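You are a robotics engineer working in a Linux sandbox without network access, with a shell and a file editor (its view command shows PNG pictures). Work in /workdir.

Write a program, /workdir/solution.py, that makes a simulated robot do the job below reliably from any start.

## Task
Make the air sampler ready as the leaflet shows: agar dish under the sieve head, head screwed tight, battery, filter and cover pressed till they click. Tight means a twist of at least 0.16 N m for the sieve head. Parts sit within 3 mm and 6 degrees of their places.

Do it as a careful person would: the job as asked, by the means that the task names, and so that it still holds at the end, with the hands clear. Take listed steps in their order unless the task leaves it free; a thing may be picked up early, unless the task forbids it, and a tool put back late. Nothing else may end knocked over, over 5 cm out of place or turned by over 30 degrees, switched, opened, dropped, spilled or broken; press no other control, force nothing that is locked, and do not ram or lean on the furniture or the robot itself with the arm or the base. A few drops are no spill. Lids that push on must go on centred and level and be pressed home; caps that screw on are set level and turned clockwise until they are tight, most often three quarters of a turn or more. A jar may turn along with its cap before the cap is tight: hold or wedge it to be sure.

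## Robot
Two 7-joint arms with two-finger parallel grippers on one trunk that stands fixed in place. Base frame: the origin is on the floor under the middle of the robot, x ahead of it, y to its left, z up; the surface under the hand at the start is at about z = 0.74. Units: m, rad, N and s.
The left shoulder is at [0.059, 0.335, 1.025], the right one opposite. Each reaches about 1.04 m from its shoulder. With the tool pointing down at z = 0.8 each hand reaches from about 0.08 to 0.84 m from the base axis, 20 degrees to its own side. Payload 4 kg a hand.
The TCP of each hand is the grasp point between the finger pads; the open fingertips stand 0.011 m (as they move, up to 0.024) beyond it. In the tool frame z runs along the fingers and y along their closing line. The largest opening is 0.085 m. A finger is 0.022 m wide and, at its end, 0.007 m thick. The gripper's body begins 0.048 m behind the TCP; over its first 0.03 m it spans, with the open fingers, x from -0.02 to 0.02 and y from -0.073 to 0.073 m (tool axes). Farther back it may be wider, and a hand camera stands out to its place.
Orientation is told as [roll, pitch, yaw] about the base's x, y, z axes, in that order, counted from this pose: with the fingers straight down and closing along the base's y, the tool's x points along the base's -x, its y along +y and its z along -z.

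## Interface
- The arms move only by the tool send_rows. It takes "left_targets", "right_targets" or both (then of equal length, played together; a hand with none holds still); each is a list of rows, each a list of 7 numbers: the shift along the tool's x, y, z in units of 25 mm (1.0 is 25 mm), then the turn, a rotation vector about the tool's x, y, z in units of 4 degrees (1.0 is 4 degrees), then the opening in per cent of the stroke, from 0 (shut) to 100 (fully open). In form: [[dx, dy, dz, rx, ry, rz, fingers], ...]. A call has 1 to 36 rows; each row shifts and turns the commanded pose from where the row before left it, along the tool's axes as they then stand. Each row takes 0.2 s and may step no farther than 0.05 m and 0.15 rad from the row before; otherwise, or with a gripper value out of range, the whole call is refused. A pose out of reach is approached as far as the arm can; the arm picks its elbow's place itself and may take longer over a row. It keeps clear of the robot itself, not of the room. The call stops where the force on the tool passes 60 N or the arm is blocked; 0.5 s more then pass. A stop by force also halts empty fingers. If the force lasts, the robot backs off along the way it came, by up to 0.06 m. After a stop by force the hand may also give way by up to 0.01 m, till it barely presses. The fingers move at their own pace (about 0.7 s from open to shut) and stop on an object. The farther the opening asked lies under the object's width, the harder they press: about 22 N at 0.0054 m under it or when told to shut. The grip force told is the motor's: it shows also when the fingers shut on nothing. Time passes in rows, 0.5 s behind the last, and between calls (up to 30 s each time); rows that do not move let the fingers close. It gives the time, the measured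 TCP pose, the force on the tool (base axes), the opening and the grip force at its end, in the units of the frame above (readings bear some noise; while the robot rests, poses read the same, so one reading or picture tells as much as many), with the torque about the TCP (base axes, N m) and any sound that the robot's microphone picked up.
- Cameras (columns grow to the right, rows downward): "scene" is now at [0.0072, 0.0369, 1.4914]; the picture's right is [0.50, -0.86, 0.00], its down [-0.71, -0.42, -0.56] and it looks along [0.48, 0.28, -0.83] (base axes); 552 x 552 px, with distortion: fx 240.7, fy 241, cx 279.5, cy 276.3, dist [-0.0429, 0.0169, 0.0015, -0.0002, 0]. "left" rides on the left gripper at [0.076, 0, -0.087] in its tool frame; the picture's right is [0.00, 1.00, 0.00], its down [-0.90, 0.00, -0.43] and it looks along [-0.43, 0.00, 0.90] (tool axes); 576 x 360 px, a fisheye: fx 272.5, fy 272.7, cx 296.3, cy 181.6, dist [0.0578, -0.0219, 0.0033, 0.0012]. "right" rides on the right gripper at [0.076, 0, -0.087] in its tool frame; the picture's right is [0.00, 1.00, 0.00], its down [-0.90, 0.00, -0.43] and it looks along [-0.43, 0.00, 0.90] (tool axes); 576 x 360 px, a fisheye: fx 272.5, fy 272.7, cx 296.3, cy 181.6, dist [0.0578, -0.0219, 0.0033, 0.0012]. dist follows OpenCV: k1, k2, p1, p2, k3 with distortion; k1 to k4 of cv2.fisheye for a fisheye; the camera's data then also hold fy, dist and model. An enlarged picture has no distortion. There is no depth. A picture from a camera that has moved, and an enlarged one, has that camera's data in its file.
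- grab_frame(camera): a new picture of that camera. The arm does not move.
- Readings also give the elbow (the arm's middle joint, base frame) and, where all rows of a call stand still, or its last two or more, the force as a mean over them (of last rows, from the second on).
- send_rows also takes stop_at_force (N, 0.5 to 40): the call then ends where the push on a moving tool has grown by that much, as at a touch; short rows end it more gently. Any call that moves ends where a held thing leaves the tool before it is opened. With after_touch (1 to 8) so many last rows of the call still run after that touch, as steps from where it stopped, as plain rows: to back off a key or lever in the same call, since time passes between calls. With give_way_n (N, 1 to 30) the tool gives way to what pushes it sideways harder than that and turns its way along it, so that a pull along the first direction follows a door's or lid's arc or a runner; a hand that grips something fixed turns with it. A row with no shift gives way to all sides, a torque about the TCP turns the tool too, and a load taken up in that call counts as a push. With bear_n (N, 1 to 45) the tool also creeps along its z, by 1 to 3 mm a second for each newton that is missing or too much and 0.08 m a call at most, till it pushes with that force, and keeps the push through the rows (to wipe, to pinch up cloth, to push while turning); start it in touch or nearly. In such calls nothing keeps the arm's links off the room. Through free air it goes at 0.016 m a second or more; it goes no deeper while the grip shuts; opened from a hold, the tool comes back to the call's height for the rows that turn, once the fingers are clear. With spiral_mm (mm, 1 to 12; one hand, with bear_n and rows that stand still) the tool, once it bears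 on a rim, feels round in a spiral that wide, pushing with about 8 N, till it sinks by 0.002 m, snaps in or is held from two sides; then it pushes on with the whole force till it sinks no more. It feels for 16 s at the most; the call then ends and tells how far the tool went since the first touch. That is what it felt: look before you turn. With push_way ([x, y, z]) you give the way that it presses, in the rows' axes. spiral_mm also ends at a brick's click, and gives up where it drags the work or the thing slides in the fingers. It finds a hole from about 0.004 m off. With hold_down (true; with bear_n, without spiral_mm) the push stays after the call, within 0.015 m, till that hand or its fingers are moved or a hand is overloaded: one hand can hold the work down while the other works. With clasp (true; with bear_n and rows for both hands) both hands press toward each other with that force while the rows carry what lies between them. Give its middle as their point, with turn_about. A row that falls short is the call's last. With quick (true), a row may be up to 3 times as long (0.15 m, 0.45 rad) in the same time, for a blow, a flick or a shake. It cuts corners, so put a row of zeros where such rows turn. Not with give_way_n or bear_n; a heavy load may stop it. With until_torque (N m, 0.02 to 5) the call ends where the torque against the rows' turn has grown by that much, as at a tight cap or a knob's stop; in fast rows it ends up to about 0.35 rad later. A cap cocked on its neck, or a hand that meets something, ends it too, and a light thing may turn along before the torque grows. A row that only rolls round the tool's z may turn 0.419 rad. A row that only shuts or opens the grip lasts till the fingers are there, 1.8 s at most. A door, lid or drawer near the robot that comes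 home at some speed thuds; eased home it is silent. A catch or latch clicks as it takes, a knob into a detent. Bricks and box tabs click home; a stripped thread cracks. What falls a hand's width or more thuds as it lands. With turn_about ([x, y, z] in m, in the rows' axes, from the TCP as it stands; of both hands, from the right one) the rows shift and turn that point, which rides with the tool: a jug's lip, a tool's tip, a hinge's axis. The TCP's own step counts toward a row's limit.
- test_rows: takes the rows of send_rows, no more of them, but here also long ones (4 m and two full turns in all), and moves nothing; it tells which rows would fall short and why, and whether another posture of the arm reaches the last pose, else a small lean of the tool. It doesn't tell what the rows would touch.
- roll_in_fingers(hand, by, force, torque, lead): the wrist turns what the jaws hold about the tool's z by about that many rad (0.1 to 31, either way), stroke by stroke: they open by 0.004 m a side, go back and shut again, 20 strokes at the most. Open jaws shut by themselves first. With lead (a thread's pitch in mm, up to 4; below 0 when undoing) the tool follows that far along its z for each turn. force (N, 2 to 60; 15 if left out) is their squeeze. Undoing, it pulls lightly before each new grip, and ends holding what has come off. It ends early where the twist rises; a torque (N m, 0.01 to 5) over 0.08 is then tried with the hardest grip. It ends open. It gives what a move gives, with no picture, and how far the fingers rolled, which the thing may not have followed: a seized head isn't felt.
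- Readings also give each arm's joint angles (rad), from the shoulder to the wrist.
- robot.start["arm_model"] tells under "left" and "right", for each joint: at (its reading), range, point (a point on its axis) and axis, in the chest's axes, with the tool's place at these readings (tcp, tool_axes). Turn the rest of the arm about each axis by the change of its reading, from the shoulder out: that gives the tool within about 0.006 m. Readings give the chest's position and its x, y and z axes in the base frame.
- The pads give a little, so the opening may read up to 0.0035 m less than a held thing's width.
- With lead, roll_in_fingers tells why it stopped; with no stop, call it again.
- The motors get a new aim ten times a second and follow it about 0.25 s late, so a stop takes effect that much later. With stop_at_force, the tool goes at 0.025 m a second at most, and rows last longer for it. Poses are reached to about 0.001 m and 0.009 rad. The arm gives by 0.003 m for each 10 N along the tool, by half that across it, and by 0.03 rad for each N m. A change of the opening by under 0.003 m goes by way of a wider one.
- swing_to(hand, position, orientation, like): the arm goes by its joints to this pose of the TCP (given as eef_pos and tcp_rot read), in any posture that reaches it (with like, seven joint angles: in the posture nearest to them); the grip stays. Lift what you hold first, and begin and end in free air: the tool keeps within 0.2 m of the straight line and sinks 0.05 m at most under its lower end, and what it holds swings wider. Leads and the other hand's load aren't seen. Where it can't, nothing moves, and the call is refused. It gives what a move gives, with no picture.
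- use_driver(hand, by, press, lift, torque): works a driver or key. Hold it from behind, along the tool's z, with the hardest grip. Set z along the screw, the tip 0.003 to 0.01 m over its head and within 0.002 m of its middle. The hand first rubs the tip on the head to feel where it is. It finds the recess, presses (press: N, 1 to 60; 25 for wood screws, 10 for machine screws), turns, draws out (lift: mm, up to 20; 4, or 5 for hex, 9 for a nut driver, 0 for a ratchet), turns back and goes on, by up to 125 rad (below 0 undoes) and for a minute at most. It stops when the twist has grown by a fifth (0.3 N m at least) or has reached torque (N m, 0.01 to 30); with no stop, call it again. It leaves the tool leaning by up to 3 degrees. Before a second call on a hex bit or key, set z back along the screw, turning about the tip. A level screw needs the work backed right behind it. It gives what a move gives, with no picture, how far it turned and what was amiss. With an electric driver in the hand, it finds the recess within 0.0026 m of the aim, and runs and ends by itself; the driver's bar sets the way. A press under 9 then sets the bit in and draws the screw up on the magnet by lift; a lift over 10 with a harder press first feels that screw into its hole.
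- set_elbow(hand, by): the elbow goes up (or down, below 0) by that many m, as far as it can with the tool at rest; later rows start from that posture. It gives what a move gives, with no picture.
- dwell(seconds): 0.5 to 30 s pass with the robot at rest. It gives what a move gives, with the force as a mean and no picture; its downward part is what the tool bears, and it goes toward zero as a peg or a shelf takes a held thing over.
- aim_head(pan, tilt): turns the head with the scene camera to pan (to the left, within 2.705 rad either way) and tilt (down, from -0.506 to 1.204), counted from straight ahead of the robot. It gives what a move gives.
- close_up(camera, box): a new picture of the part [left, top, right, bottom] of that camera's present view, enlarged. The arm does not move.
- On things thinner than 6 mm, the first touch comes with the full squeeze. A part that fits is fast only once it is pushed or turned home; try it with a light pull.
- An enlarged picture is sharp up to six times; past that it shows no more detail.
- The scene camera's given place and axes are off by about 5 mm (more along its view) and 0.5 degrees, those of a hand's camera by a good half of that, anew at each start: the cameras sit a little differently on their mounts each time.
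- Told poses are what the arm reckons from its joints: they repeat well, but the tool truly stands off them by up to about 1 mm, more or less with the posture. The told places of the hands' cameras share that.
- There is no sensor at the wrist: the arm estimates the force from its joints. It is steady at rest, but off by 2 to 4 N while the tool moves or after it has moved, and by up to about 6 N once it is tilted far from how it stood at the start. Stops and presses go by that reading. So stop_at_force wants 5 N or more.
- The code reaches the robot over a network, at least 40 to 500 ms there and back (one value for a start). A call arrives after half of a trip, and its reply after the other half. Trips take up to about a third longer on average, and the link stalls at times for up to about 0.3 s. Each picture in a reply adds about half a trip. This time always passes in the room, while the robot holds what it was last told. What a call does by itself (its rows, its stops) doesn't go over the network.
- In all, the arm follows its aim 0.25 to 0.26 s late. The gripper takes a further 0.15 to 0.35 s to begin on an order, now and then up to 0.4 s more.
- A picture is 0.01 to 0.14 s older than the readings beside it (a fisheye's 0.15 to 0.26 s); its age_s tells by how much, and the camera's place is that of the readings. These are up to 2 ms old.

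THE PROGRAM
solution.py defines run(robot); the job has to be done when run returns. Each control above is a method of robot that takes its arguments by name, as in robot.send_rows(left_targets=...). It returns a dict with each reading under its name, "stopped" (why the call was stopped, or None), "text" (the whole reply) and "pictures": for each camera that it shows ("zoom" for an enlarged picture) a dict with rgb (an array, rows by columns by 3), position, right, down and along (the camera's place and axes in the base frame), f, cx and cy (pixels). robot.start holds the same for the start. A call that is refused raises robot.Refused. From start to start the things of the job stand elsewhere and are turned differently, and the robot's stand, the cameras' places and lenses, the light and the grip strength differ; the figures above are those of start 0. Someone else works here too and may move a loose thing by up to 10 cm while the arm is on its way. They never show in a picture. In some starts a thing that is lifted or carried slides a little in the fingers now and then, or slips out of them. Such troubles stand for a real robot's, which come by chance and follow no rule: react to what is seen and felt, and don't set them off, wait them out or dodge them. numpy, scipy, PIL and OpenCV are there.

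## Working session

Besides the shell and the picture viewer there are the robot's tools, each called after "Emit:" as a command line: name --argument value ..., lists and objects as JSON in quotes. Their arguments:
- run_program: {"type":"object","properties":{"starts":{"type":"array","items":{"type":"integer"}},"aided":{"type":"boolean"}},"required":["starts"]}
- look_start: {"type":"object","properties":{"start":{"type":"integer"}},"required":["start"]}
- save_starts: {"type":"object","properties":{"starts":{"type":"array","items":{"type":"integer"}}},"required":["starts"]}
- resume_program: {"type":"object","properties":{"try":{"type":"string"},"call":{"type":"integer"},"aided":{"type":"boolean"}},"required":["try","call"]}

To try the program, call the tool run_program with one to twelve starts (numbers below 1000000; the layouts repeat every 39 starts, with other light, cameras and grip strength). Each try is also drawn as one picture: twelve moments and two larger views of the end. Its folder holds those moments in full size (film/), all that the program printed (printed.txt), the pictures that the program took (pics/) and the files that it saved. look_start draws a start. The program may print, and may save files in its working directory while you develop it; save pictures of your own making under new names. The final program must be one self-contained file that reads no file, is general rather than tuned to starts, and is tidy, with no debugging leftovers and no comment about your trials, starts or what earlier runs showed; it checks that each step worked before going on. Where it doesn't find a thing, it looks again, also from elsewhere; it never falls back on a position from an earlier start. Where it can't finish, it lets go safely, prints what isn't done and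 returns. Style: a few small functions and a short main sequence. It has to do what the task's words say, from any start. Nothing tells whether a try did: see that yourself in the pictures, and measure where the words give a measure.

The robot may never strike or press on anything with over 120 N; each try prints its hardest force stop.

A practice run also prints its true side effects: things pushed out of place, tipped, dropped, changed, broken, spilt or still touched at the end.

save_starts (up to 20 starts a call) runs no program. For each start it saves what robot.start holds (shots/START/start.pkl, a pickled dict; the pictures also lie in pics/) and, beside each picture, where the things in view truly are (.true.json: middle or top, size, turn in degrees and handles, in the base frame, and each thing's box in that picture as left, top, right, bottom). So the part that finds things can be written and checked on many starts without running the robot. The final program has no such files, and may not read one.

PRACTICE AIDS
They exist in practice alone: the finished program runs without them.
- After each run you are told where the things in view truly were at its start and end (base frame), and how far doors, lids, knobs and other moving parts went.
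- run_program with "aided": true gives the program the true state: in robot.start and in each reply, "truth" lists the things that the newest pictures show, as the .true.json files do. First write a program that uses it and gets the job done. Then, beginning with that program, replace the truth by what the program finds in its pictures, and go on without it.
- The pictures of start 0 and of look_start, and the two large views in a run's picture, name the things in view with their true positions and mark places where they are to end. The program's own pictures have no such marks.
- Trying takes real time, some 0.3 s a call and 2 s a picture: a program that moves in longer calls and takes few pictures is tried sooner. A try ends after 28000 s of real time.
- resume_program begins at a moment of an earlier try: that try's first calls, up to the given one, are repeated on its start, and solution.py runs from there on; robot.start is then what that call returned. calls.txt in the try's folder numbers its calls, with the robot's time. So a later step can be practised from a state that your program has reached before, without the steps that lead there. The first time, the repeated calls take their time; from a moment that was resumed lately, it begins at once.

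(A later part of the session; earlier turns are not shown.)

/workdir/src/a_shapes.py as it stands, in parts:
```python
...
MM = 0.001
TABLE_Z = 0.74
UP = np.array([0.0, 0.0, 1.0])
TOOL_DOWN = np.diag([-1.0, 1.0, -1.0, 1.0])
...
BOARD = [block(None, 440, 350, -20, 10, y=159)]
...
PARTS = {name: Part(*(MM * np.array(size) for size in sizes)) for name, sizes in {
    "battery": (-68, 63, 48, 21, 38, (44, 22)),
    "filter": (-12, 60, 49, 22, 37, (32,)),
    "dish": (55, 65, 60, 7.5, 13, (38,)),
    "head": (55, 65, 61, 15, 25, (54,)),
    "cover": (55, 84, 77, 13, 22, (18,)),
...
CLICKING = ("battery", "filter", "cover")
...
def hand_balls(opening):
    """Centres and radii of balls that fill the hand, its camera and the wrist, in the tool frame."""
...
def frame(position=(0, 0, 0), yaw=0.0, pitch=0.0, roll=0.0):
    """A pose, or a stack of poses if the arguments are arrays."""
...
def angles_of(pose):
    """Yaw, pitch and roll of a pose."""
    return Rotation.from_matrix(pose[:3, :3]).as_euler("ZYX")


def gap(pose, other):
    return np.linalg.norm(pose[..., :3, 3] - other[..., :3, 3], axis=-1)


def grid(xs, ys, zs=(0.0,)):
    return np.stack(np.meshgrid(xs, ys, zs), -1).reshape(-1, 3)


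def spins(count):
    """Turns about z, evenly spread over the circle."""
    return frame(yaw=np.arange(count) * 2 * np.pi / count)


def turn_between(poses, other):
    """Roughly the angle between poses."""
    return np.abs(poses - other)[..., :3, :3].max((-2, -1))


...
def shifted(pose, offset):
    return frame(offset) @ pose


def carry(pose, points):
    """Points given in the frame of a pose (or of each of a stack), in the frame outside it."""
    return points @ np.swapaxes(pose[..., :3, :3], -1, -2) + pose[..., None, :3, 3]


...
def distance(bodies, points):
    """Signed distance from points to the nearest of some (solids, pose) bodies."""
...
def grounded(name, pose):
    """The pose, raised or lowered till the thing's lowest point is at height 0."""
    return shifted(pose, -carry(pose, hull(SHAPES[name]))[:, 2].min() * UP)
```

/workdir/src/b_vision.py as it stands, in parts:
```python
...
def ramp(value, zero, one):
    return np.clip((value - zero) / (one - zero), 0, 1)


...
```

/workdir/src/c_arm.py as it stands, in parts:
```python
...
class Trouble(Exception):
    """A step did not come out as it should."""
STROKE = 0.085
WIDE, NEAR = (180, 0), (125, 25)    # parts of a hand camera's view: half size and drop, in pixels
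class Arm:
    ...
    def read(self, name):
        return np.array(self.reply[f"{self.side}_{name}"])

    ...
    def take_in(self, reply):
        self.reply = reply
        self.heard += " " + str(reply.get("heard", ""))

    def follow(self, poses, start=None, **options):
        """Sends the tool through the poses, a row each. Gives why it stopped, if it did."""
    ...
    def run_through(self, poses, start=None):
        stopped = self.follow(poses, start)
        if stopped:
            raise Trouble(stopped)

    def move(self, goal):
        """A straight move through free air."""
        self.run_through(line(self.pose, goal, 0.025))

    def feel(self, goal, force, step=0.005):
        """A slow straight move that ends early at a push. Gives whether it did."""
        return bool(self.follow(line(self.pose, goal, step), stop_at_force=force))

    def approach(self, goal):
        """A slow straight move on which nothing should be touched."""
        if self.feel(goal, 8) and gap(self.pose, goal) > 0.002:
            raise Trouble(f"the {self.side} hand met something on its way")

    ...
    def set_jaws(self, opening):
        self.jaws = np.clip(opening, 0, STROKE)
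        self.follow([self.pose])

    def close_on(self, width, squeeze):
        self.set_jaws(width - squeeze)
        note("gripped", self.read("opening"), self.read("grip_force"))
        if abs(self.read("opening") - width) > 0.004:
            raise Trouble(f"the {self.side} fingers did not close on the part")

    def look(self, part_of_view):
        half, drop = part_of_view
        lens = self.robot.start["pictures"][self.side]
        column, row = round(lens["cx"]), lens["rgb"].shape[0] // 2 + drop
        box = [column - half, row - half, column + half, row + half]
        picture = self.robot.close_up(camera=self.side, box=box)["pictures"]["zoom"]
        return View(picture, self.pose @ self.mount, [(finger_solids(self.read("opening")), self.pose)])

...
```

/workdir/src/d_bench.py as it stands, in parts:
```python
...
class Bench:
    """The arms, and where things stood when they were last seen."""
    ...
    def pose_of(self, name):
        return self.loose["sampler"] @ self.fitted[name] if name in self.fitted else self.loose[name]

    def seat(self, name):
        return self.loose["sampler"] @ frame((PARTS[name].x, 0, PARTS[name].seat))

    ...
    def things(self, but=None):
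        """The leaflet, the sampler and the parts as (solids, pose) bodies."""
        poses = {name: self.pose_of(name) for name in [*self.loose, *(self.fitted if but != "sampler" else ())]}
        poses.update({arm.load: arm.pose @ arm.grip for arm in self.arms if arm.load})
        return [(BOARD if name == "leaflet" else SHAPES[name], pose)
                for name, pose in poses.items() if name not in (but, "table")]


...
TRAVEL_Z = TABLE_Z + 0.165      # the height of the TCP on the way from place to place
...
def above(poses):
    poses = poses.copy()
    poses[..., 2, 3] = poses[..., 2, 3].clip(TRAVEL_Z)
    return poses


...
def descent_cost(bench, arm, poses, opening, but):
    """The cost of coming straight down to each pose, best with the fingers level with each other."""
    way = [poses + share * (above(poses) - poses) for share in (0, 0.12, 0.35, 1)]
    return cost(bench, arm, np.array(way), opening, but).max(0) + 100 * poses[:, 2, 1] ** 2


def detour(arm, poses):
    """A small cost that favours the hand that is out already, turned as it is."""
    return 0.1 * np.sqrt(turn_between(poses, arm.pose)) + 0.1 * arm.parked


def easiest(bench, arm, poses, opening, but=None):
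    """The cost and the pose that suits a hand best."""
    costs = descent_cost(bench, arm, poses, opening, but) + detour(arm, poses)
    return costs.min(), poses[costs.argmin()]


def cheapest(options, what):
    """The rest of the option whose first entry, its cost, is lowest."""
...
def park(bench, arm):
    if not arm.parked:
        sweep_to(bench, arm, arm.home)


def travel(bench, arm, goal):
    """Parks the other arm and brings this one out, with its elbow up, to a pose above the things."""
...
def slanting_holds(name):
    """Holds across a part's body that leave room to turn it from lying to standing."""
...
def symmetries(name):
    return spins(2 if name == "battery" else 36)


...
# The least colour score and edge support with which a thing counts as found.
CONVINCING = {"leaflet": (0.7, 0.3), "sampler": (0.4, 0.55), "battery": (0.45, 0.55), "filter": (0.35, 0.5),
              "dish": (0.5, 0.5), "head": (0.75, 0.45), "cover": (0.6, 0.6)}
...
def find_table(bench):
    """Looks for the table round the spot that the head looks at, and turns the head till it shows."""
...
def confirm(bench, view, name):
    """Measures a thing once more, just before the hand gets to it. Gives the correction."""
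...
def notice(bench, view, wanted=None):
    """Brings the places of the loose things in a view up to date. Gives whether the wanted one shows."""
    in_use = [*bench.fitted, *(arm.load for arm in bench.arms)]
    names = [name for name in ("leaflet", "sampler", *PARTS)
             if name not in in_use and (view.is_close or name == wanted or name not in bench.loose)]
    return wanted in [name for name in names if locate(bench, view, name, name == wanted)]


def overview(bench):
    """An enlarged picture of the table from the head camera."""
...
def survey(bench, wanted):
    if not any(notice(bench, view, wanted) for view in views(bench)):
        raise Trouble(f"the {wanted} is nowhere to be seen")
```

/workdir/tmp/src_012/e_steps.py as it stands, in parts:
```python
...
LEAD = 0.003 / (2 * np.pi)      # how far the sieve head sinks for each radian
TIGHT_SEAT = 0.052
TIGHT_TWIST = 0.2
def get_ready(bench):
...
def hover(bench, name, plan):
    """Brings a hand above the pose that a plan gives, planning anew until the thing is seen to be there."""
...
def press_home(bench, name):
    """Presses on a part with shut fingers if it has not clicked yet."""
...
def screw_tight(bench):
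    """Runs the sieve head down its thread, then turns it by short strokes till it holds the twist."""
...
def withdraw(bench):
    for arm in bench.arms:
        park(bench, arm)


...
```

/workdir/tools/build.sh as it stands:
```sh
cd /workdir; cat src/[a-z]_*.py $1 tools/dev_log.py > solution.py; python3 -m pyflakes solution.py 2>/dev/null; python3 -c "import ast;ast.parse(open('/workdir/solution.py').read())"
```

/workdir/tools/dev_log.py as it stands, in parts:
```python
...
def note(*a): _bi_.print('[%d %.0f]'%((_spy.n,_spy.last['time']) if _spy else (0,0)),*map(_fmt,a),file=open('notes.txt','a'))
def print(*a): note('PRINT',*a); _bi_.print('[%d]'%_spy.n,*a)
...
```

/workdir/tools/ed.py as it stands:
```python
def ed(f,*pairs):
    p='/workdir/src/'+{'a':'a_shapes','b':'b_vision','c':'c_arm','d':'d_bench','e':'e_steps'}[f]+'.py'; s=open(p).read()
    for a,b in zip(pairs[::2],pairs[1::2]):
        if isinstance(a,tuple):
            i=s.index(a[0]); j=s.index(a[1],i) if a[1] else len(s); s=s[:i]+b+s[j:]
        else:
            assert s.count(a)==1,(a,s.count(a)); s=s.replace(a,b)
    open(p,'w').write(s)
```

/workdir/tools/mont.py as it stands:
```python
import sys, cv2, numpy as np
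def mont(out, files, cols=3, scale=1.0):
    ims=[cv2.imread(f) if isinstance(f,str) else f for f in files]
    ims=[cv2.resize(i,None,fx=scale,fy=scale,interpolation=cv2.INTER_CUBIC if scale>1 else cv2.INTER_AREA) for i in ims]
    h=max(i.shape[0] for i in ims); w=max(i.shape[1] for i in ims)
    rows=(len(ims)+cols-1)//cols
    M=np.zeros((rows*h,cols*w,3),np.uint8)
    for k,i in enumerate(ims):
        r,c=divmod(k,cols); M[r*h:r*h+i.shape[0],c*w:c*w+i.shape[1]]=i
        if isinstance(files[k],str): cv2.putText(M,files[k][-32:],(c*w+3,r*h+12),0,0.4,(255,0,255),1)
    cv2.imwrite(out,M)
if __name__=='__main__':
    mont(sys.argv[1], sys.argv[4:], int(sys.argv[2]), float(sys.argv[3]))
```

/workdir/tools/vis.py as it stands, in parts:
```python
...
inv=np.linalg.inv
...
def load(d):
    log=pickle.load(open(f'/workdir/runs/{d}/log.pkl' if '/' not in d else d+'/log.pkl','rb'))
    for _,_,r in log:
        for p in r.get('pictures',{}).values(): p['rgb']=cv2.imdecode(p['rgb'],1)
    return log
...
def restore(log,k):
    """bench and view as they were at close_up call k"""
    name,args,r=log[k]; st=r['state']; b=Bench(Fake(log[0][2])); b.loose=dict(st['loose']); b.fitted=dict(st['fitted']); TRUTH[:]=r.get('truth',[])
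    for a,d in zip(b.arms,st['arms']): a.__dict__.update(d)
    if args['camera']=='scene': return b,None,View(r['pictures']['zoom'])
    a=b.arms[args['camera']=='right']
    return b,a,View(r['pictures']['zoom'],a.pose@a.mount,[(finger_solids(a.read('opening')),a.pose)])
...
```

```bash
cd /workdir && cat > tmp/e4.py <<'EOF'
import sys; sys.path.insert(0,'tools')
from ed import ed
ed('d','''    total = np.where(strain < 1, strain ** 2, np.inf)
''','''    usable = (strain < 1) & (poses[..., 2, 2] < -np.cos(MOST_LEAN))
    total = np.where(usable, strain ** 2, np.inf)
''','poses[strain < 1]','poses[usable]','total[strain < 1]','total[usable]',
'LEANS = np','MOST_LEAN = np.radians(58)\nLEANS = np',
'"dish": (0, 90, 180), "head": (0, 90, 180)','"dish": (0,), "head": (0,)')
ed('e',('def hover','def measure_load'),'''def hover(bench, wanted, plan):
    """Brings a hand above the pose that a plan gives, planning anew until the view from there agrees."""
    if wanted and wanted not in bench.loose:
        survey(bench, wanted)
    arm, pose, *_ = plan()
    for _ in range(5):
        arm.jaws = arm.jaws if arm.load else STROKE
        travel(bench, arm, above(pose))
        if not notice(bench, arm.look(WIDE), wanted) and wanted:
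            survey(bench, wanted)
        arm, pose, *details = plan()
        if gap(arm.pose, above(pose)) < 0.02 and turn_between(arm.pose, pose) < 0.3:
            return arm, pose, *details
    raise Trouble("things do not stay where they were seen")


def pick_up(bench, name):
    """Lifts a part, if possible in a hold in which the same hand can put it in."""
    def plan():
        options = []
        for arm, (penalty, width, tools) in product(bench.arms, [*holds(name), *slanting_holds(name)]):
            taking, pose = easiest(bench, arm, bench.loose[name] @ tools, width + 0.016, name)
            putting, _ = easiest(bench, arm, bench.seat(name) @ tools, width + 0.008, name)
            options.append((penalty + taking + min(putting, 12), arm, pose, width))
        return cheapest(options, f"take the {name}")

    arm, pose, width = hover(bench, name, plan)
    arm.jaws = width + 0.016
    arm.move(shifted(pose, 0.05 * UP))
    pose = confirm(bench, arm.look(NEAR), name) @ pose
    arm.approach(pose)
    note("at", arm.pose, (arm.pose - pose)[:3, 3] * 1e3)
    arm.close_on(width, 0.008)
    arm.load, arm.grip = name, inv(arm.pose) @ bench.loose.pop(name)
    arm.grip[1, 3] = 0
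    arm.move(above(arm.pose))
    return arm


''',
('def let_go','    def height'),'''def let_go(arm):
    arm.set_jaws(arm.read("opening") + 0.008)
    arm.load = None
    arm.move(above(arm.pose))


def set_down(bench, arm):
    """Puts the held part on a free spot near both arms: upright if it can, else ready to be stood up."""
    def plan():
        spots = carry(bench.loose["table"], grid(np.arange(-0.3, 0.31, 0.04), np.arange(-0.13, 0.1, 0.03)))
        crowding = ramp(distance(bench.things(name), spots + 0.01 * UP), 0.07, 0.04)
        ranks = 10 * crowding + 3 * np.linalg.norm(spots[:, :2] - [0.45, 0], axis=1)
        options = []
        for k in np.argsort(ranks)[:20]:
            headings = frame(spots[k]) @ spins(24)
            costs = ranks[k] + descent_cost(bench, arm, headings @ tool, arm.read("opening") + 0.008, name)
            if tilt:
                next_hold = frame(0.04 * UP, pitch=-np.sign(lean) * np.pi / 4) @ TOOL_DOWN
                costs += descent_cost(bench, arm, headings @ next_hold, STROKE, name).clip(0, 20)
            options += [(total, arm, pose) for total, pose in zip(costs + detour(arm, headings @ tool), headings @ tool)]
        return cheapest(options, f"set the {name} down")

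    name, lean = arm.load, np.arctan2(arm.grip[0, 2], -arm.grip[2, 2])
    tilt = release_tilt(name, lean)
    tool = grounded(name, frame(pitch=lean - np.sign(lean) * tilt) @ TOOL_DOWN @ arm.grip) @ inv(arm.grip)
    _, pose = hover(bench, None, plan)
    arm.move(shifted(pose, 0.025 * UP))
    arm.feel(shifted(pose, -MM * UP), 6, 0.002)
    note("set down", (arm.pose - pose)[:3, 3] * 1e3, arm.read("force"))
    bench.loose[name] = arm.pose @ arm.grip
    let_go(arm)


def release_tilt(name, lean):
    tilts = np.radians([0, 45, 90, 180] if name == "cover" else [0, 90, 180])
    return next(tilt for tilt in tilts if abs(lean) - tilt < MOST_LEAN)


def placing(bench, arm):
    """The cost and the tool pose of the easiest way to have the held part in its seat."""
    poses = bench.seat(arm.load) @ symmetries(arm.load) @ inv(arm.grip)
    return easiest(bench, arm, poses, arm.read("opening") + 0.008, arm.load)


def fetch(bench, name):
    """Gets a part into a hand that can put it in; a fallen or far one is set down and taken anew."""
    for _ in range(4):
        arm = pick_up(bench, name)
        if np.isfinite(placing(bench, arm)[0]):
            return arm
        set_down(bench, arm)
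    raise Trouble(f"no hand can hold the {name} so that it goes in")


def insert(bench, arm):
    name, part = arm.load, PARTS[arm.load]

    def plan():
        awkward, pose = placing(bench, arm)
        return cheapest([(awkward, arm, pose)], f"put the {name} in")

''',
('def twist_head','def screw_tight'),'''def twist_head(bench, arm, hold, angle, gently):
    """One stroke from a hold in the head's frame: grip, turn clockwise, let go and turn back.

    Gives whether the head resisted on the way, and the twist that it held at the end.
    """
    def turned(angle, sink, step):
        share = np.linspace(0, 1, int(abs(angle) / step) + 2)
        return bench.pose_of("head") @ frame(-sink * share[:, None] * UP, -angle * share) @ hold

    width, free_height = PARTS["head"].widths[0], bench.fitted["head"][2, 3] - TIGHT_SEAT
    way = turned(angle, min(angle * LEAD, free_height), 0.07 if gently else 0.14)
    arm.close_on(width, 0.0065)
    unloaded = arm.read("moment")[2]
    if gently:
        for start, end in zip(way, way[1:]):
            arm.run_through([end], start)
            note("   step", arm.read("moment")[2] - unloaded)
            resisted = arm.read("moment")[2] - unloaded > FIRM_TWIST
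            if resisted:
                break
    else:
        resisted = bool(arm.follow(way[1:], way[0], until_torque=0.45))
        end = arm.pose if resisted else way[-1]
    loaded = arm.read("moment")[2]
    arm.set_jaws(width + 0.008)
    twist, angle = loaded - arm.read("moment")[2], angles_of(way[0] @ inv(end))[0]
    note("stroke", free_height / LEAD, angle, "twist", twist, arm.pose)
    bench.fitted["head"][2, 3] -= min(angle * LEAD, free_height)
    arm.run_through(turned(angle, 0, 0.14)[-2::-1], end)
    return resisted, twist


''',
('    if not any(twist_head','''    bench.fitted["head"][2, 3] = TIGHT_SEAT'''),'''    for _ in range(int(24 / stroke)):
        free_turn = (bench.fitted["head"][2, 3] - TIGHT_SEAT) / LEAD - 0.3
        last = 0 < free_turn < stroke
        resisted, _ = twist_head(bench, arm, hold, free_turn if last else stroke, gently=False)
        if (last or resisted) and all(twist_head(bench, arm, hold, 0.69, gently=True)[1] > TIGHT_TWIST
                                      for _ in range(2)):
            break
    else:
        raise Trouble("the head does not come tight")
''',
'TIGHT_TWIST = 0.2\n','TIGHT_TWIST = 0.2\nFIRM_TWIST = 0.32\n',
('def back_off','def withdraw'),'''def back_off(bench):
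    """Lifts the hands clear and puts down what they still hold."""
    for arm in bench.arms:
        arm.take_in(bench.robot.dwell(seconds=0.5))
        if arm.read("opening") < arm.jaws + 0.002:
            arm.load = None
        if arm.pose[2, 3] < TRAVEL_Z - 0.005:
            if not arm.load:
                arm.set_jaws(arm.read("opening") + 0.006)
            arm.move(above(arm.pose))
    for arm in bench.arms:
        if abs(arm.read("joint angles")[2]) > 1.4:
            park(bench, arm)
        if arm.load:
            set_down(bench, arm)


def install(bench, name):
    if name not in bench.fitted:
        insert(bench, fetch(bench, name))
    if name in CLICKING and name not in bench.clicked:
        press_home(bench, name)
    if name == "head":
        screw_tight(bench)


''')
EOF
python3 tmp/e4.py && cat > tmp/flip.py <<'EOF'

_LIMIT=600
_sl=slanting_holds
def run(robot):
    global holds, slanting_holds, release_tilt, SLANTS, locate
    bench=Bench(robot); get_ready(bench)
    _loc=locate
    holds=lambda name:[]
    for name in ('dish','head','cover','battery','filter'):
        for lean,tilt in ((45,90),(135,180)):
            if name=='cover':
                lean,tilt=(54,110) if tilt==90 else (0,0)
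                if not tilt: break
            SLANTS=np.radians([lean,-lean]); release_tilt=lambda n,l:np.radians(tilt)
            try:
                arm=pick_up(bench,name)
                set_down(bench,arm)
            except Trouble as e:
                print('Trouble',e); back_off(bench); break
            def locate(bench,view,n,thorough=True):
                if n in ('dish','head') and bench.loose[n][2,2]<.5: return True
                return _loc(bench,view,n,thorough)
            arm.look(WIDE); arm.jaws=STROKE
            c=carry(bench.loose[name],np.array([[0,0,.015]]))[0]; c[2]=TABLE_Z
            P=frame(c+.11*UP)@spins(5)@TOOL_DOWN; C=descent_cost(bench,arm,P,STROKE,name)
            for k in np.argsort(C)[:3]:
                if C[k]<9:
                    travel(bench,arm,above(P[k])); arm.look(WIDE); arm.move(P[k]); arm.look(NEAR); arm.move(above(P[k]))
    withdraw(bench); overview(bench)
EOF
sh tools/build.sh tmp/flip.py
```

```text
(no output)
```

Emit:
run_program --starts '[3]' --aided true

```text
start 3: the program crashed; ended at 49 s after 21 calls; force stops 0; side effects: none; picture: runs/013_start3/film.png
truly, at the start (base frame, m): air sampler middle [0.345, 0.317, 0.772], turned -32.0 degrees; agar dish middle [0.434, 0.185, 0.747], turned 82.0 degrees; battery pack middle [0.306, 0.491, 0.765], turned -122.0 degrees; exhaust filter middle [0.289, 0.554, 0.764], turned 172.0 degrees; sieve head middle [0.319, 0.096, 0.756], turned 141.0 degrees; dust cover middle [0.442, 0.089, 0.753], turned 60.0 degrees; leaflet middle [0.549, 0.395, 0.887], turned -88.0 degrees
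truly, at the end (base frame, m): air sampler middle [0.345, 0.317, 0.772], turned -32.0 degrees; agar dish middle [0.434, 0.185, 0.747], turned 82.0 degrees; battery pack middle [0.306, 0.491, 0.765], turned -122.0 degrees; exhaust filter middle [0.289, 0.554, 0.764], turned 172.0 degrees; sieve head middle [0.319, 0.096, 0.756], turned 141.0 degrees; dust cover middle [0.442, 0.089, 0.753], turned 60.0 degrees; leaflet middle [0.549, 0.395, 0.887], turned -88.0 degrees
Traceback (most recent call last):
  File "solution.py", line 1288, in run
    try: _run(_spy)
         ~~~~^^^^^^
  File "solution.py", line 1205, in run
    bench=Bench(robot); get_ready(bench)
                        ~~~~~~~~~^^^^^^^
  File "solution.py", line 888, in get_ready
    survey(bench, "leaflet")
    ~~~~~~^^^^^^^^^^^^^^^^^^
  File "solution.py", line 872, in survey
    raise Trouble(f"the {wanted} is nowhere to be seen")
<run_path>.Trouble: the leaflet is nowhere to be seen
```

```bash
cd /workdir; head -20 runs/013_start3/notes.txt | cut -c1-200; cat > tools/t_leaf.py <<'EOF'
import sys,time; sys.path.insert(0,'/workdir/tools')
import vis; from vis import *
for d in ['011_start0','011_start1']+[f'012_start{s}' for s in (2,3,5,7,8,9,10,11)]:
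    log=load(d)
    k=[k for k,(n,a,r) in enumerate(log) if n=='close_up' and a['camera']=='scene'][0]
    b,arm,v=restore(log,k); ref=[r['state']['loose']['leaflet'] for n,a,r in log if 'state' in r and 'leaflet' in r['state']['loose']][1]
    locate(b,v,'leaflet'); note('      ref',ref)
    class R:
        start=log[0][2]
        def grab_frame(s,camera): return log[1][2]
    b.robot=R(); note('   table moved',gap(find_table(b),b.loose['table']))
EOF
cd tools; python3 t_leaf.py | cut -c1-200
```

```text
[1 0] table 0.7226 0.8528 <413.1 352.8 740.0 | -89.7 0.0 0.0>
[4 6] calibrate left 0.8998 <-0.1 2.1 -1.0 | 0.1 -0.0 0.2>
[4 6] travel left 0 1.4 [0.26 1.5  1.   1.5  0.   0.  ]
[6 11] calibrate left 0.9264 <0.0 -0.0 -0.0 | -0.0 0.0 -0.0>
[9 18] calibrate right 0.9471 <3.4 -2.8 -2.3 | -0.1 -0.2 -0.1>
[9 18] travel right 19 4 [ 0.26 -1.5   1.    1.5   0.    0.  ]
[11 24] calibrate right 0.9404 <-0.0 0.0 -0.0 | 0.1 -0.1 -0.0>
[13 24]   search leaflet 0 0 None  [0.7  0.9  0.45 0.4  0.43 0.49]
[13 24]   search sampler 0.8242 0.9858 <344.2 309.6 740.0 | -31.6 -0.0 0.0> MISS [-0.9 -7.4  0.5] tilt 0 [0.82 0.99 0.5  0.24 0.49 0.25 0.49 0.33 0.49 0.18 0.49 0.62 0.45 0.13 0.41 0.17]
[13 24]   search battery 0.8598 0.9412 <303.8 482.4 740.0 | 58.8 -0.0 -0.0> MISS [-2.2 -8.6  0.4] tilt 0 [0.87 0.85 0.86 0.94 0.81 0.77 0.8  0.39 0.75 0.52 0.75 0.31 0.74 0.48 0.74 0.28]
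[13 24]   search filter 0.5617 0.8302 <286.4 544.9 740.0 | -0.0 0.0 0.0> MISS [-2.6 -9.1  0.5] tilt 0 [0.56 0.83 0.41 0.42 0.41 0.4  0.38 0.31]
[13 24]   search dish 0.9211 1 <433.1 176.6 740.0 | -0.1 -0.0 0.0> MISS [-0.9 -8.4  0.6] tilt 0 [0.92 1.  ]
[13 24]   search head 0.9857 0.6 <320.0 87.5 740.0 | 0.0 -0.0 0.0> MISS [ 1.  -8.5  0.1] tilt 0 [0.99 0.6  0.68 0.4  0.59 0.22 0.58 0.36 0.57 0.33]
[13 24]   search cover 0.9315 1 <443.9 80.7 740.0 | -0.1 -0.0 0.0> MISS [ 1.9 -8.3  0.5] tilt 0 [0.93 1.   0.91 0.47 0.9  1.   0.9  0.41 0.84 0.71 0.84 0.68 0.77 0.51 0.76 0.49]
[13 24] plan look at the table 0.185 left <295.6 417.3 980.0 | -60.0 0.0 0.0>
[13 24] travel left 0 1.8 [0.27 0.35 1.   1.74 0.   0.  ]
[15 34] travel left 0 0.2 [0.25 0.35 0.98 1.74 0.   0.  ]
[17 35]   search leaflet 0 0 None  [0.68 0.93 0.48 0.63 0.42 0.31]
[17 35]   local sampler 0.9968 <344.4 317.3 740.1 | -31.8 -0.0 0.0> MISS [-0.6  0.3  0.6] tilt 0
[17 35]   local battery 0.8547 <305.6 490.4 740.0 | 58.6 -0.0 -0.0> MISS [-0.4 -0.6  0.3] tilt 0
  search leaflet 0 0 None  [0.67 0.93]
      ref <559.5 360.5 740.0 | -90.4 0.0 68.0>
table 0.66 0.639 <472.3 366.6 740.0 | -89.9 0.0 0.0>
   table moved 0
  search leaflet 0.705 0.83 <519.6 398.6 740.0 | -90.9 0.0 68.0>  [0.71 0.83 0.52 0.72 0.48 0.17 0.44 0.43]
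      ref <510.2 392.9 740.0 | -90.7 0.0 68.0>
table 0.699 0.686 <423.8 418.1 740.0 | -90.1 0.0 0.0>
   table moved 0
  search leaflet 0 0 None  [0.68 0.93 0.46 0.38 0.44 0.41]
      ref <552.8 367.7 740.0 | -91.2 -0.0 68.0>
table 0.657 0.683 <455.2 360.6 740.0 | -90.6 0.0 0.0>
   table moved 0
  search leaflet 0 0 None  [0.7  0.9  0.45 0.4  0.43 0.48]
      ref <490.9 394.9 740.0 | -88.2 0.0 68.0>
table 0.723 0.853 <413.1 352.8 740.0 | -89.7 0.0 0.0>
   table moved 0
  search leaflet 0 0 None  [0.69 0.89 0.47 0.36 0.44 0.49 0.44 0.28]
      ref <606.7 312.6 740.0 | -90.0 0.0 68.0>
table 0.712 0.714 <505.5 312.7 740.0 | -90.6 0.0 0.0>
   table moved 0
  search leaflet 0 0 None  [0.68 0.97 0.46 0.6  0.44 0.32]
      ref <732.3 -163.0 740.0 | -130.4 -0.0 68.0>
table 0.704 0.633 <645.8 -137.4 740.0 | -135.0 0.0 0.0>
   table moved 7.7e-05
  search leaflet 0 0 None  [0.65 0.89 0.44 0.21 0.44 0.51 0.43 0.33 0.42 0.38]
      ref <719.8 -140.7 740.0 | -135.2 -0.0 68.0>
table 0.768 0.679 <650.8 -71.3 740.0 | -134.9 0.0 0.0>
   table moved 0
  search leaflet 0 0 None  [0.65 0.82 0.63 0.71 0.47 0.45 0.45 0.35 0.43 0.19 0.42 0.3  0.42 0.34 0.41 0.22]
      ref <715.0 -0.4 740.0 | -134.9 0.0 68.0>
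table 0.764 0.744 <656.2 72.5 740.0 | -134.9 0.0 0.0>
   table moved 0
  search leaflet 0 0 None  [0.68 0.96 0.65 0.7 ]
      ref <587.7 -87.0 740.0 | -137.0 -0.0 68.0>
table 0.706 0.861 <617.5 40.1 740.0 | -135.6 0.0 0.0>
   table moved 0
  search leaflet 0 0 None  [0.64 0.83 0.48 0.35 0.45 0.25 0.44 0.45]
      ref <506.0 379.0 740.0 | -90.1 0.0 68.0>
table 0.68 0.508 <410.9 362.3 740.0 | -89.8 0.0 0.0>
   table moved 6.48e-05
```

```bash
cd /workdir; sed -i 's/"leaflet": (0.7, 0.3)/"leaflet": (0.55, 0.4)/' src/d_bench.py; sh tools/build.sh tmp/flip.py
```

```text
(no output)
```

Emit:
run_program --starts '[3]' --aided true

```text
start 3: the program crashed; ended at 117 s after 60 calls; force stops 0; side effects: sampler head is still touched; picture: runs/014_start3/film.png
truly, at the start (base frame, m): air sampler middle [0.345, 0.317, 0.772], turned -32.0 degrees; agar dish middle [0.434, 0.185, 0.747], turned 82.0 degrees; battery pack middle [0.306, 0.491, 0.765], turned -122.0 degrees; exhaust filter middle [0.289, 0.554, 0.764], turned 172.0 degrees; sieve head middle [0.319, 0.096, 0.756], turned 141.0 degrees; dust cover middle [0.442, 0.089, 0.753], turned 60.0 degrees; leaflet middle [0.549, 0.395, 0.887], turned -88.0 degrees
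truly, at the end (base frame, m): air sampler middle [0.345, 0.317, 0.772], turned -32.0 degrees; agar dish middle [0.452, 0.642, 0.759], turned -135.0 degrees; battery pack middle [0.306, 0.491, 0.765], turned -122.0 degrees; exhaust filter middle [0.289, 0.554, 0.764], turned 172.0 degrees; sieve head middle [0.318, 0.096, 0.896], turned 141.0 degrees; dust cover middle [0.442, 0.089, 0.753], turned 60.0 degrees; leaflet middle [0.555, 0.397, 0.887], turned -88.0 degrees
truly, parts that move: sample box right lid wing turns from 90 (shut) to 0 (open) degrees: 0 at the start, 0 to 0 on the way, 0 at the end; sample box right back ear turns from 90 (shut) to 0 (open) degrees: 0 at the start, 0 to 0 on the way, 0 at the end
[49] Trouble no hand has room to take the dish
[58] Trouble no hand has room to set the head down
Traceback (most recent call last):
  File "solution.py", line 1216, in run
    set_down(bench,arm)
    ~~~~~~~~^^^^^^^^^^^
  File "solution.py", line 970, in set_down
    _, pose = hover(bench, None, plan)
              ~~~~~^^^^^^^^^^^^^^^^^^^
  File "solution.py", line 896, in hover
    arm, pose, *_ = plan()
                    ~~~~^^
  File "solution.py", line 965, in plan
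    return cheapest(options, f"set the {name} down")
  File "solution.py", line 653, in cheapest
    raise Trouble(f"no hand has room to {what}")
<run_path>.Trouble: no hand has room to set the head down

During handling of the above exception, another exception occurred:

Traceback (most recent call last):
  File "solution.py", line 1288, in run
    try: _run(_spy)
         ~~~~^^^^^^
  File "solution.py", line 1218, in run
    print('Trouble',e); back_off(bench); break
                        ~~~~~~~~^^^^^^^
  File "solution.py", line 1163, in back_off
    set_down(bench, arm)
    ~~~~~~~~^^^^^^^^^^^^
  File "solution.py", line 970, in set_down
    _, pose = hover(bench, None, plan)
              ~~~~~^^^^^^^^^^^^^^^^^^^
  File "solution.py", line 896, in hover
    arm, pose, *_ = plan()
                    ~~~~^^
  File "solution.py", line 965, in plan
    return cheapest(options, f"set the {name} down")
  File "solution.py", line 653, in cheapest
    raise Trouble(f"no hand has room to {what}")
<run_path>.Trouble: no hand has room to set the head down
```

```bash
cd /workdir; awk -F'[][ ]' '$2>=17' runs/014_start3/notes.txt | grep -v "  local [^l]" | cut -c1-200
```

```text
[17 33]   local leaflet 0.947 <490.8 385.7 740.0 | -88.3 0.0 68.0> 
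[17 33]   search dish 0 0 None  [0.89 0.5 ]
[17 33]   search head 0 0 None  [0.62 0.45 0.56 0.31 0.55 0.34 0.55 0.4  0.55 0.35 0.55 0.43 0.53 0.3  0.53 0.27]
[17 33] plan take the dish 9.123 left <429.4 166.7 767.0 | 69.9 -45.0 -0.0> 0.038
[17 33] travel left 13 8.4 [ 0.4  -0.42  0.91 -1.5  -0.79 -0.  ]
[20 45]   local leaflet 0.7302 <490.8 385.6 740.0 | -88.3 0.0 68.0> 
[20 45]   search dish 0.9407 1 <433.0 185.3 740.0 | 0.0 0.0 -0.0> MISS [-1.   0.3  0.6] tilt 0 [0.94 1.   0.36 0.08]
[20 45] plan take the dish 8.936 left <429.4 175.3 767.0 | 70.0 -45.0 0.0> 0.038
[23 51] at <430.5 175.2 766.5 | 69.7 -44.7 0.3> [ 0.49 -0.35 -0.53]
[24 53] gripped 0.0372 30.2
[25 55] plan set the dish down 4.49 left <401.3 652.7 769.8 | 135.0 45.3 -0.0>
[25 55] travel left 0 5.037 [ 0.47  0.76  0.91 -1.54  0.79 -0.  ]
[27 60]   local leaflet 0.9225 <496.2 382.6 740.0 | -88.2 -0.0 68.0> 
[27 60] plan set the dish down 4.262 left <431.3 652.9 769.8 | 135.0 45.3 -0.0>
[27 60] travel left 0 0.2 [ 0.49  0.72  0.91 -1.5   0.79 -0.  ]
[29 62]   local leaflet 0.9154 <495.0 381.4 740.0 | -88.3 -0.0 68.0> 
[29 62]   search filter 0.687 0.6866 <288.6 554.0 740.0 | -0.1 0.0 -0.0> MISS [-0.4 -0.   0.5] tilt 0 [0.69 0.69 0.57 0.48 0.49 0.33 0.45 0.46 0.44 0.2  0.37 0.47 0.36 0.13]
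[29 62] plan set the dish down 4.144 left <431.3 652.9 769.8 | 135.0 45.3 -0.0>
[31 70] set down [-0.02  0.61 -0.91] [1.1 0.9 0. ]
[34 73] travel left 0 3.798 [ 0.49  0.69  0.91 -0.06  0.    0.  ]
[39 81] travel left 0 1.8 [ 0.49  0.69  0.91 -1.32  0.    0.  ]
[44 87] travel left 0 3.6 [0.49 0.69 0.91 1.19 0.   0.  ]
[49 95] plan take the dish inf left <465.9 633.3 754.4 | 92.2 13.8 -75.7> 0.038
[49 95] PRINT Trouble no hand has room to take the dish
[51 98] plan take the head 7.48 left <326.6 93.0 765.1 | -140.0 -45.0 0.0> 0.0546
[51 98] travel left 14 5.4 [ 0.36 -0.73  0.91  1.43 -0.79  0.  ]
[53 104]   search head 0.9544 0.8222 <319.0 96.6 740.0 | 0.1 -0.0 0.0> MISS [0.  0.6 0.1] tilt 0 [0.95 0.82 0.64 0.15 0.6  0.1 ]
[53 104] plan take the head 7.352 left <325.6 102.1 765.1 | -139.9 -45.0 -0.0> 0.0546
[55 106]   search head 0 0 None  [0.95 0.42 0.62 0.1  0.62 0.1 ]
[56 110] at <326.0 102.3 764.9 | -139.8 -45.0 -0.1> [ 0.35  0.03 -0.1 ]
[57 112] gripped 0.054 30.4
[58 114] plan set the head down inf left <344.8 52.4 776.2 | -0.0 45.0 -0.0>
[58 114] PRINT Trouble no hand has room to set the head down
[60 116] plan set the head down inf left <344.8 52.4 776.2 | -0.0 45.0 -0.0>
[60 116] cpu 13.6
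```

View /workdir/runs/014_start3/film.png

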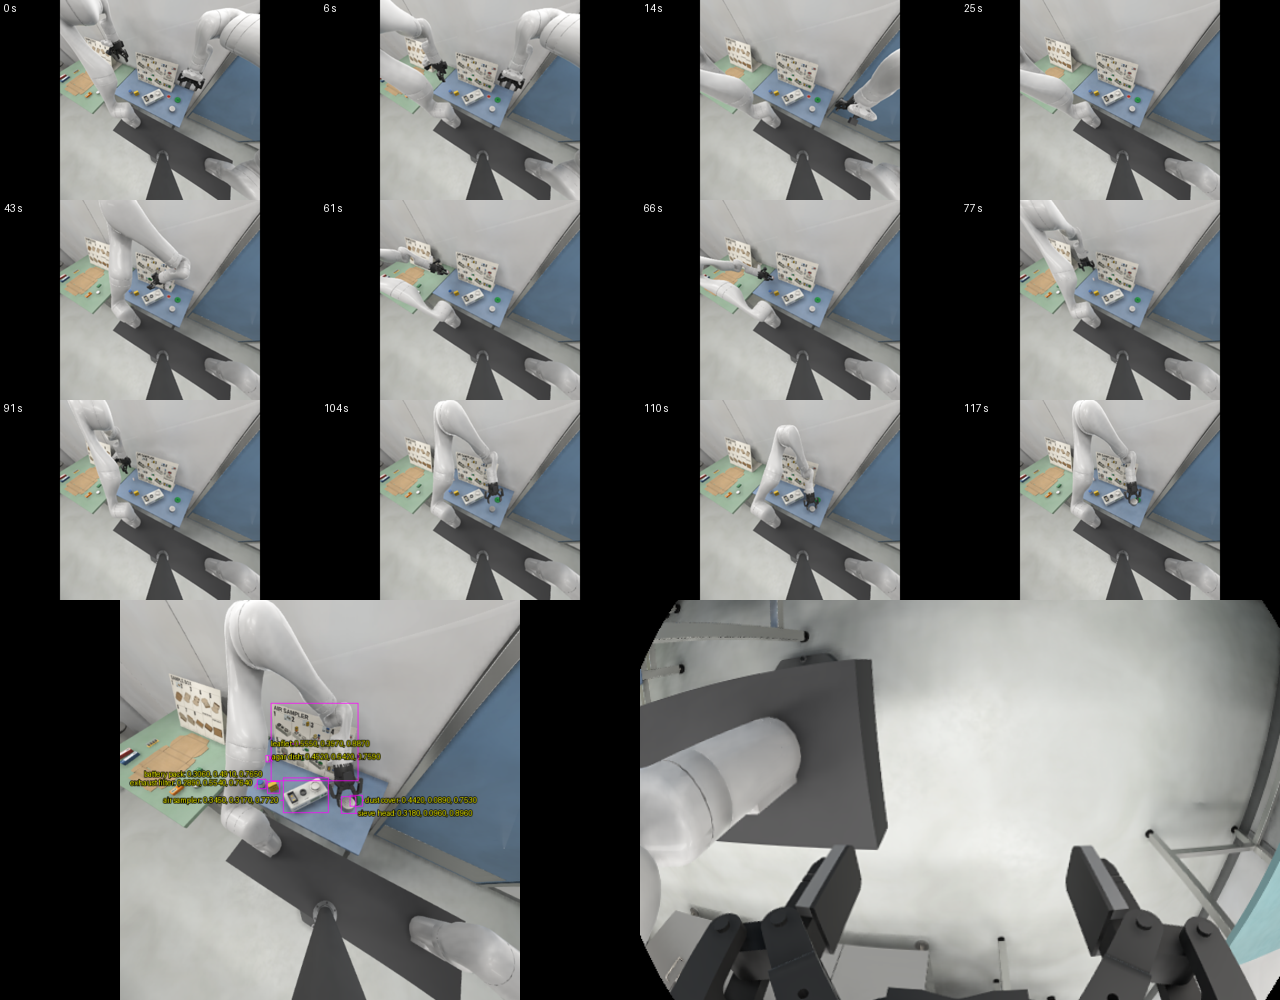

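```bash
cd /workdir/tools && cat > ../tmp/q.py <<'EOF'
import sys; sys.path.insert(0,'/workdir/tools')
from vis import *
log=load('014_start3'); last=None
for k,(n,a,r) in enumerate(log):
    t=[t for t in r.get('truth',[]) if t['name']=='leaflet']
    if t and t!=last: print(k,n,t); last=t
b,a,v=restore(log,22)
for k in (19,21,23,25):
    a.reply=log[k][2]; c,r=hand_balls(.054); p=carry(a.pose,c); d=distance([(BOARD,b.loose['leaflet'])],p)-r; i=d.argmin()
    print(k,d.min(),c[i],carry(inv(b.loose['leaflet']),p)[i]*1e3, a.read('joint angles'),a.read('force'))
print(np.c_[c*1e3,d*1e3][:10])
ims=[log[k][2]['pictures']['zoom']['rgb'][...,::-1] for k in range(20,56) if log[k][0]=='close_up']
mont('/workdir/tmp/a.png',[cv2.resize(i,None,fx=.75,fy=.75,interpolation=cv2.INTER_AREA) for i in ims],5)
EOF
python3 ../tmp/q.py | cut -c1-220
```

```text
0 start [{'name': 'leaflet', 'centre': [0.549, 0.395, 0.887], 'size': [0.42, 0.121, 0.295], 'yaw': -88.0, 'tilt': 0, 'foot_top_z': [0.74, 1.035]}]
26 send_rows [{'name': 'leaflet', 'centre': [0.555, 0.397, 0.887], 'size': [0.42, 0.121, 0.295], 'yaw': -88.0, 'tilt': 0, 'foot_top_z': [0.74, 1.035]}]
19 0.07477473355949299 [-0.   -0.03  0.01] [223.25 140.13  92.21] [ 0.57  0.73 -0.51  1.72  0.89  1.5   0.43] [ 0.3 -0.1  1.6]
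21 0.0407326219987246 [ 0.   -0.03  0.01] [218.69  52.52  58.23] [ 0.58  0.9  -0.47  1.78  0.99  1.36  0.27] [ 1.8 -0.8  0.3]
23 0.021470613013053995 [ 0.   -0.03  0.01] [219.66   4.83  38.97] [ 0.6   1.   -0.43  1.78  1.04  1.29  0.21] [ 1.6 -0.6  2. ]
25 0.07474249988687182 [ 0.   -0.03  0.01] [219.66 133.54  92.24] [ 0.54  0.72 -0.53  1.74  0.9   1.49  0.44] [3.2 1.1 0.7]
[[   0.      0.    -90.    125.17]
 [   0.      0.   -135.    152.49]
 [   0.      0.   -185.    187.29]
 [   0.      0.   -245.    231.1 ]
 [   0.      0.   -310.    271.93]
 [  82.      0.   -102.    170.99]
 [  60.      0.   -125.    186.33]
 [ -48.      0.   -125.    157.89]
 [  50.     25.   -170.    225.54]
 [  50.    -25.   -170.    199.89]]
```

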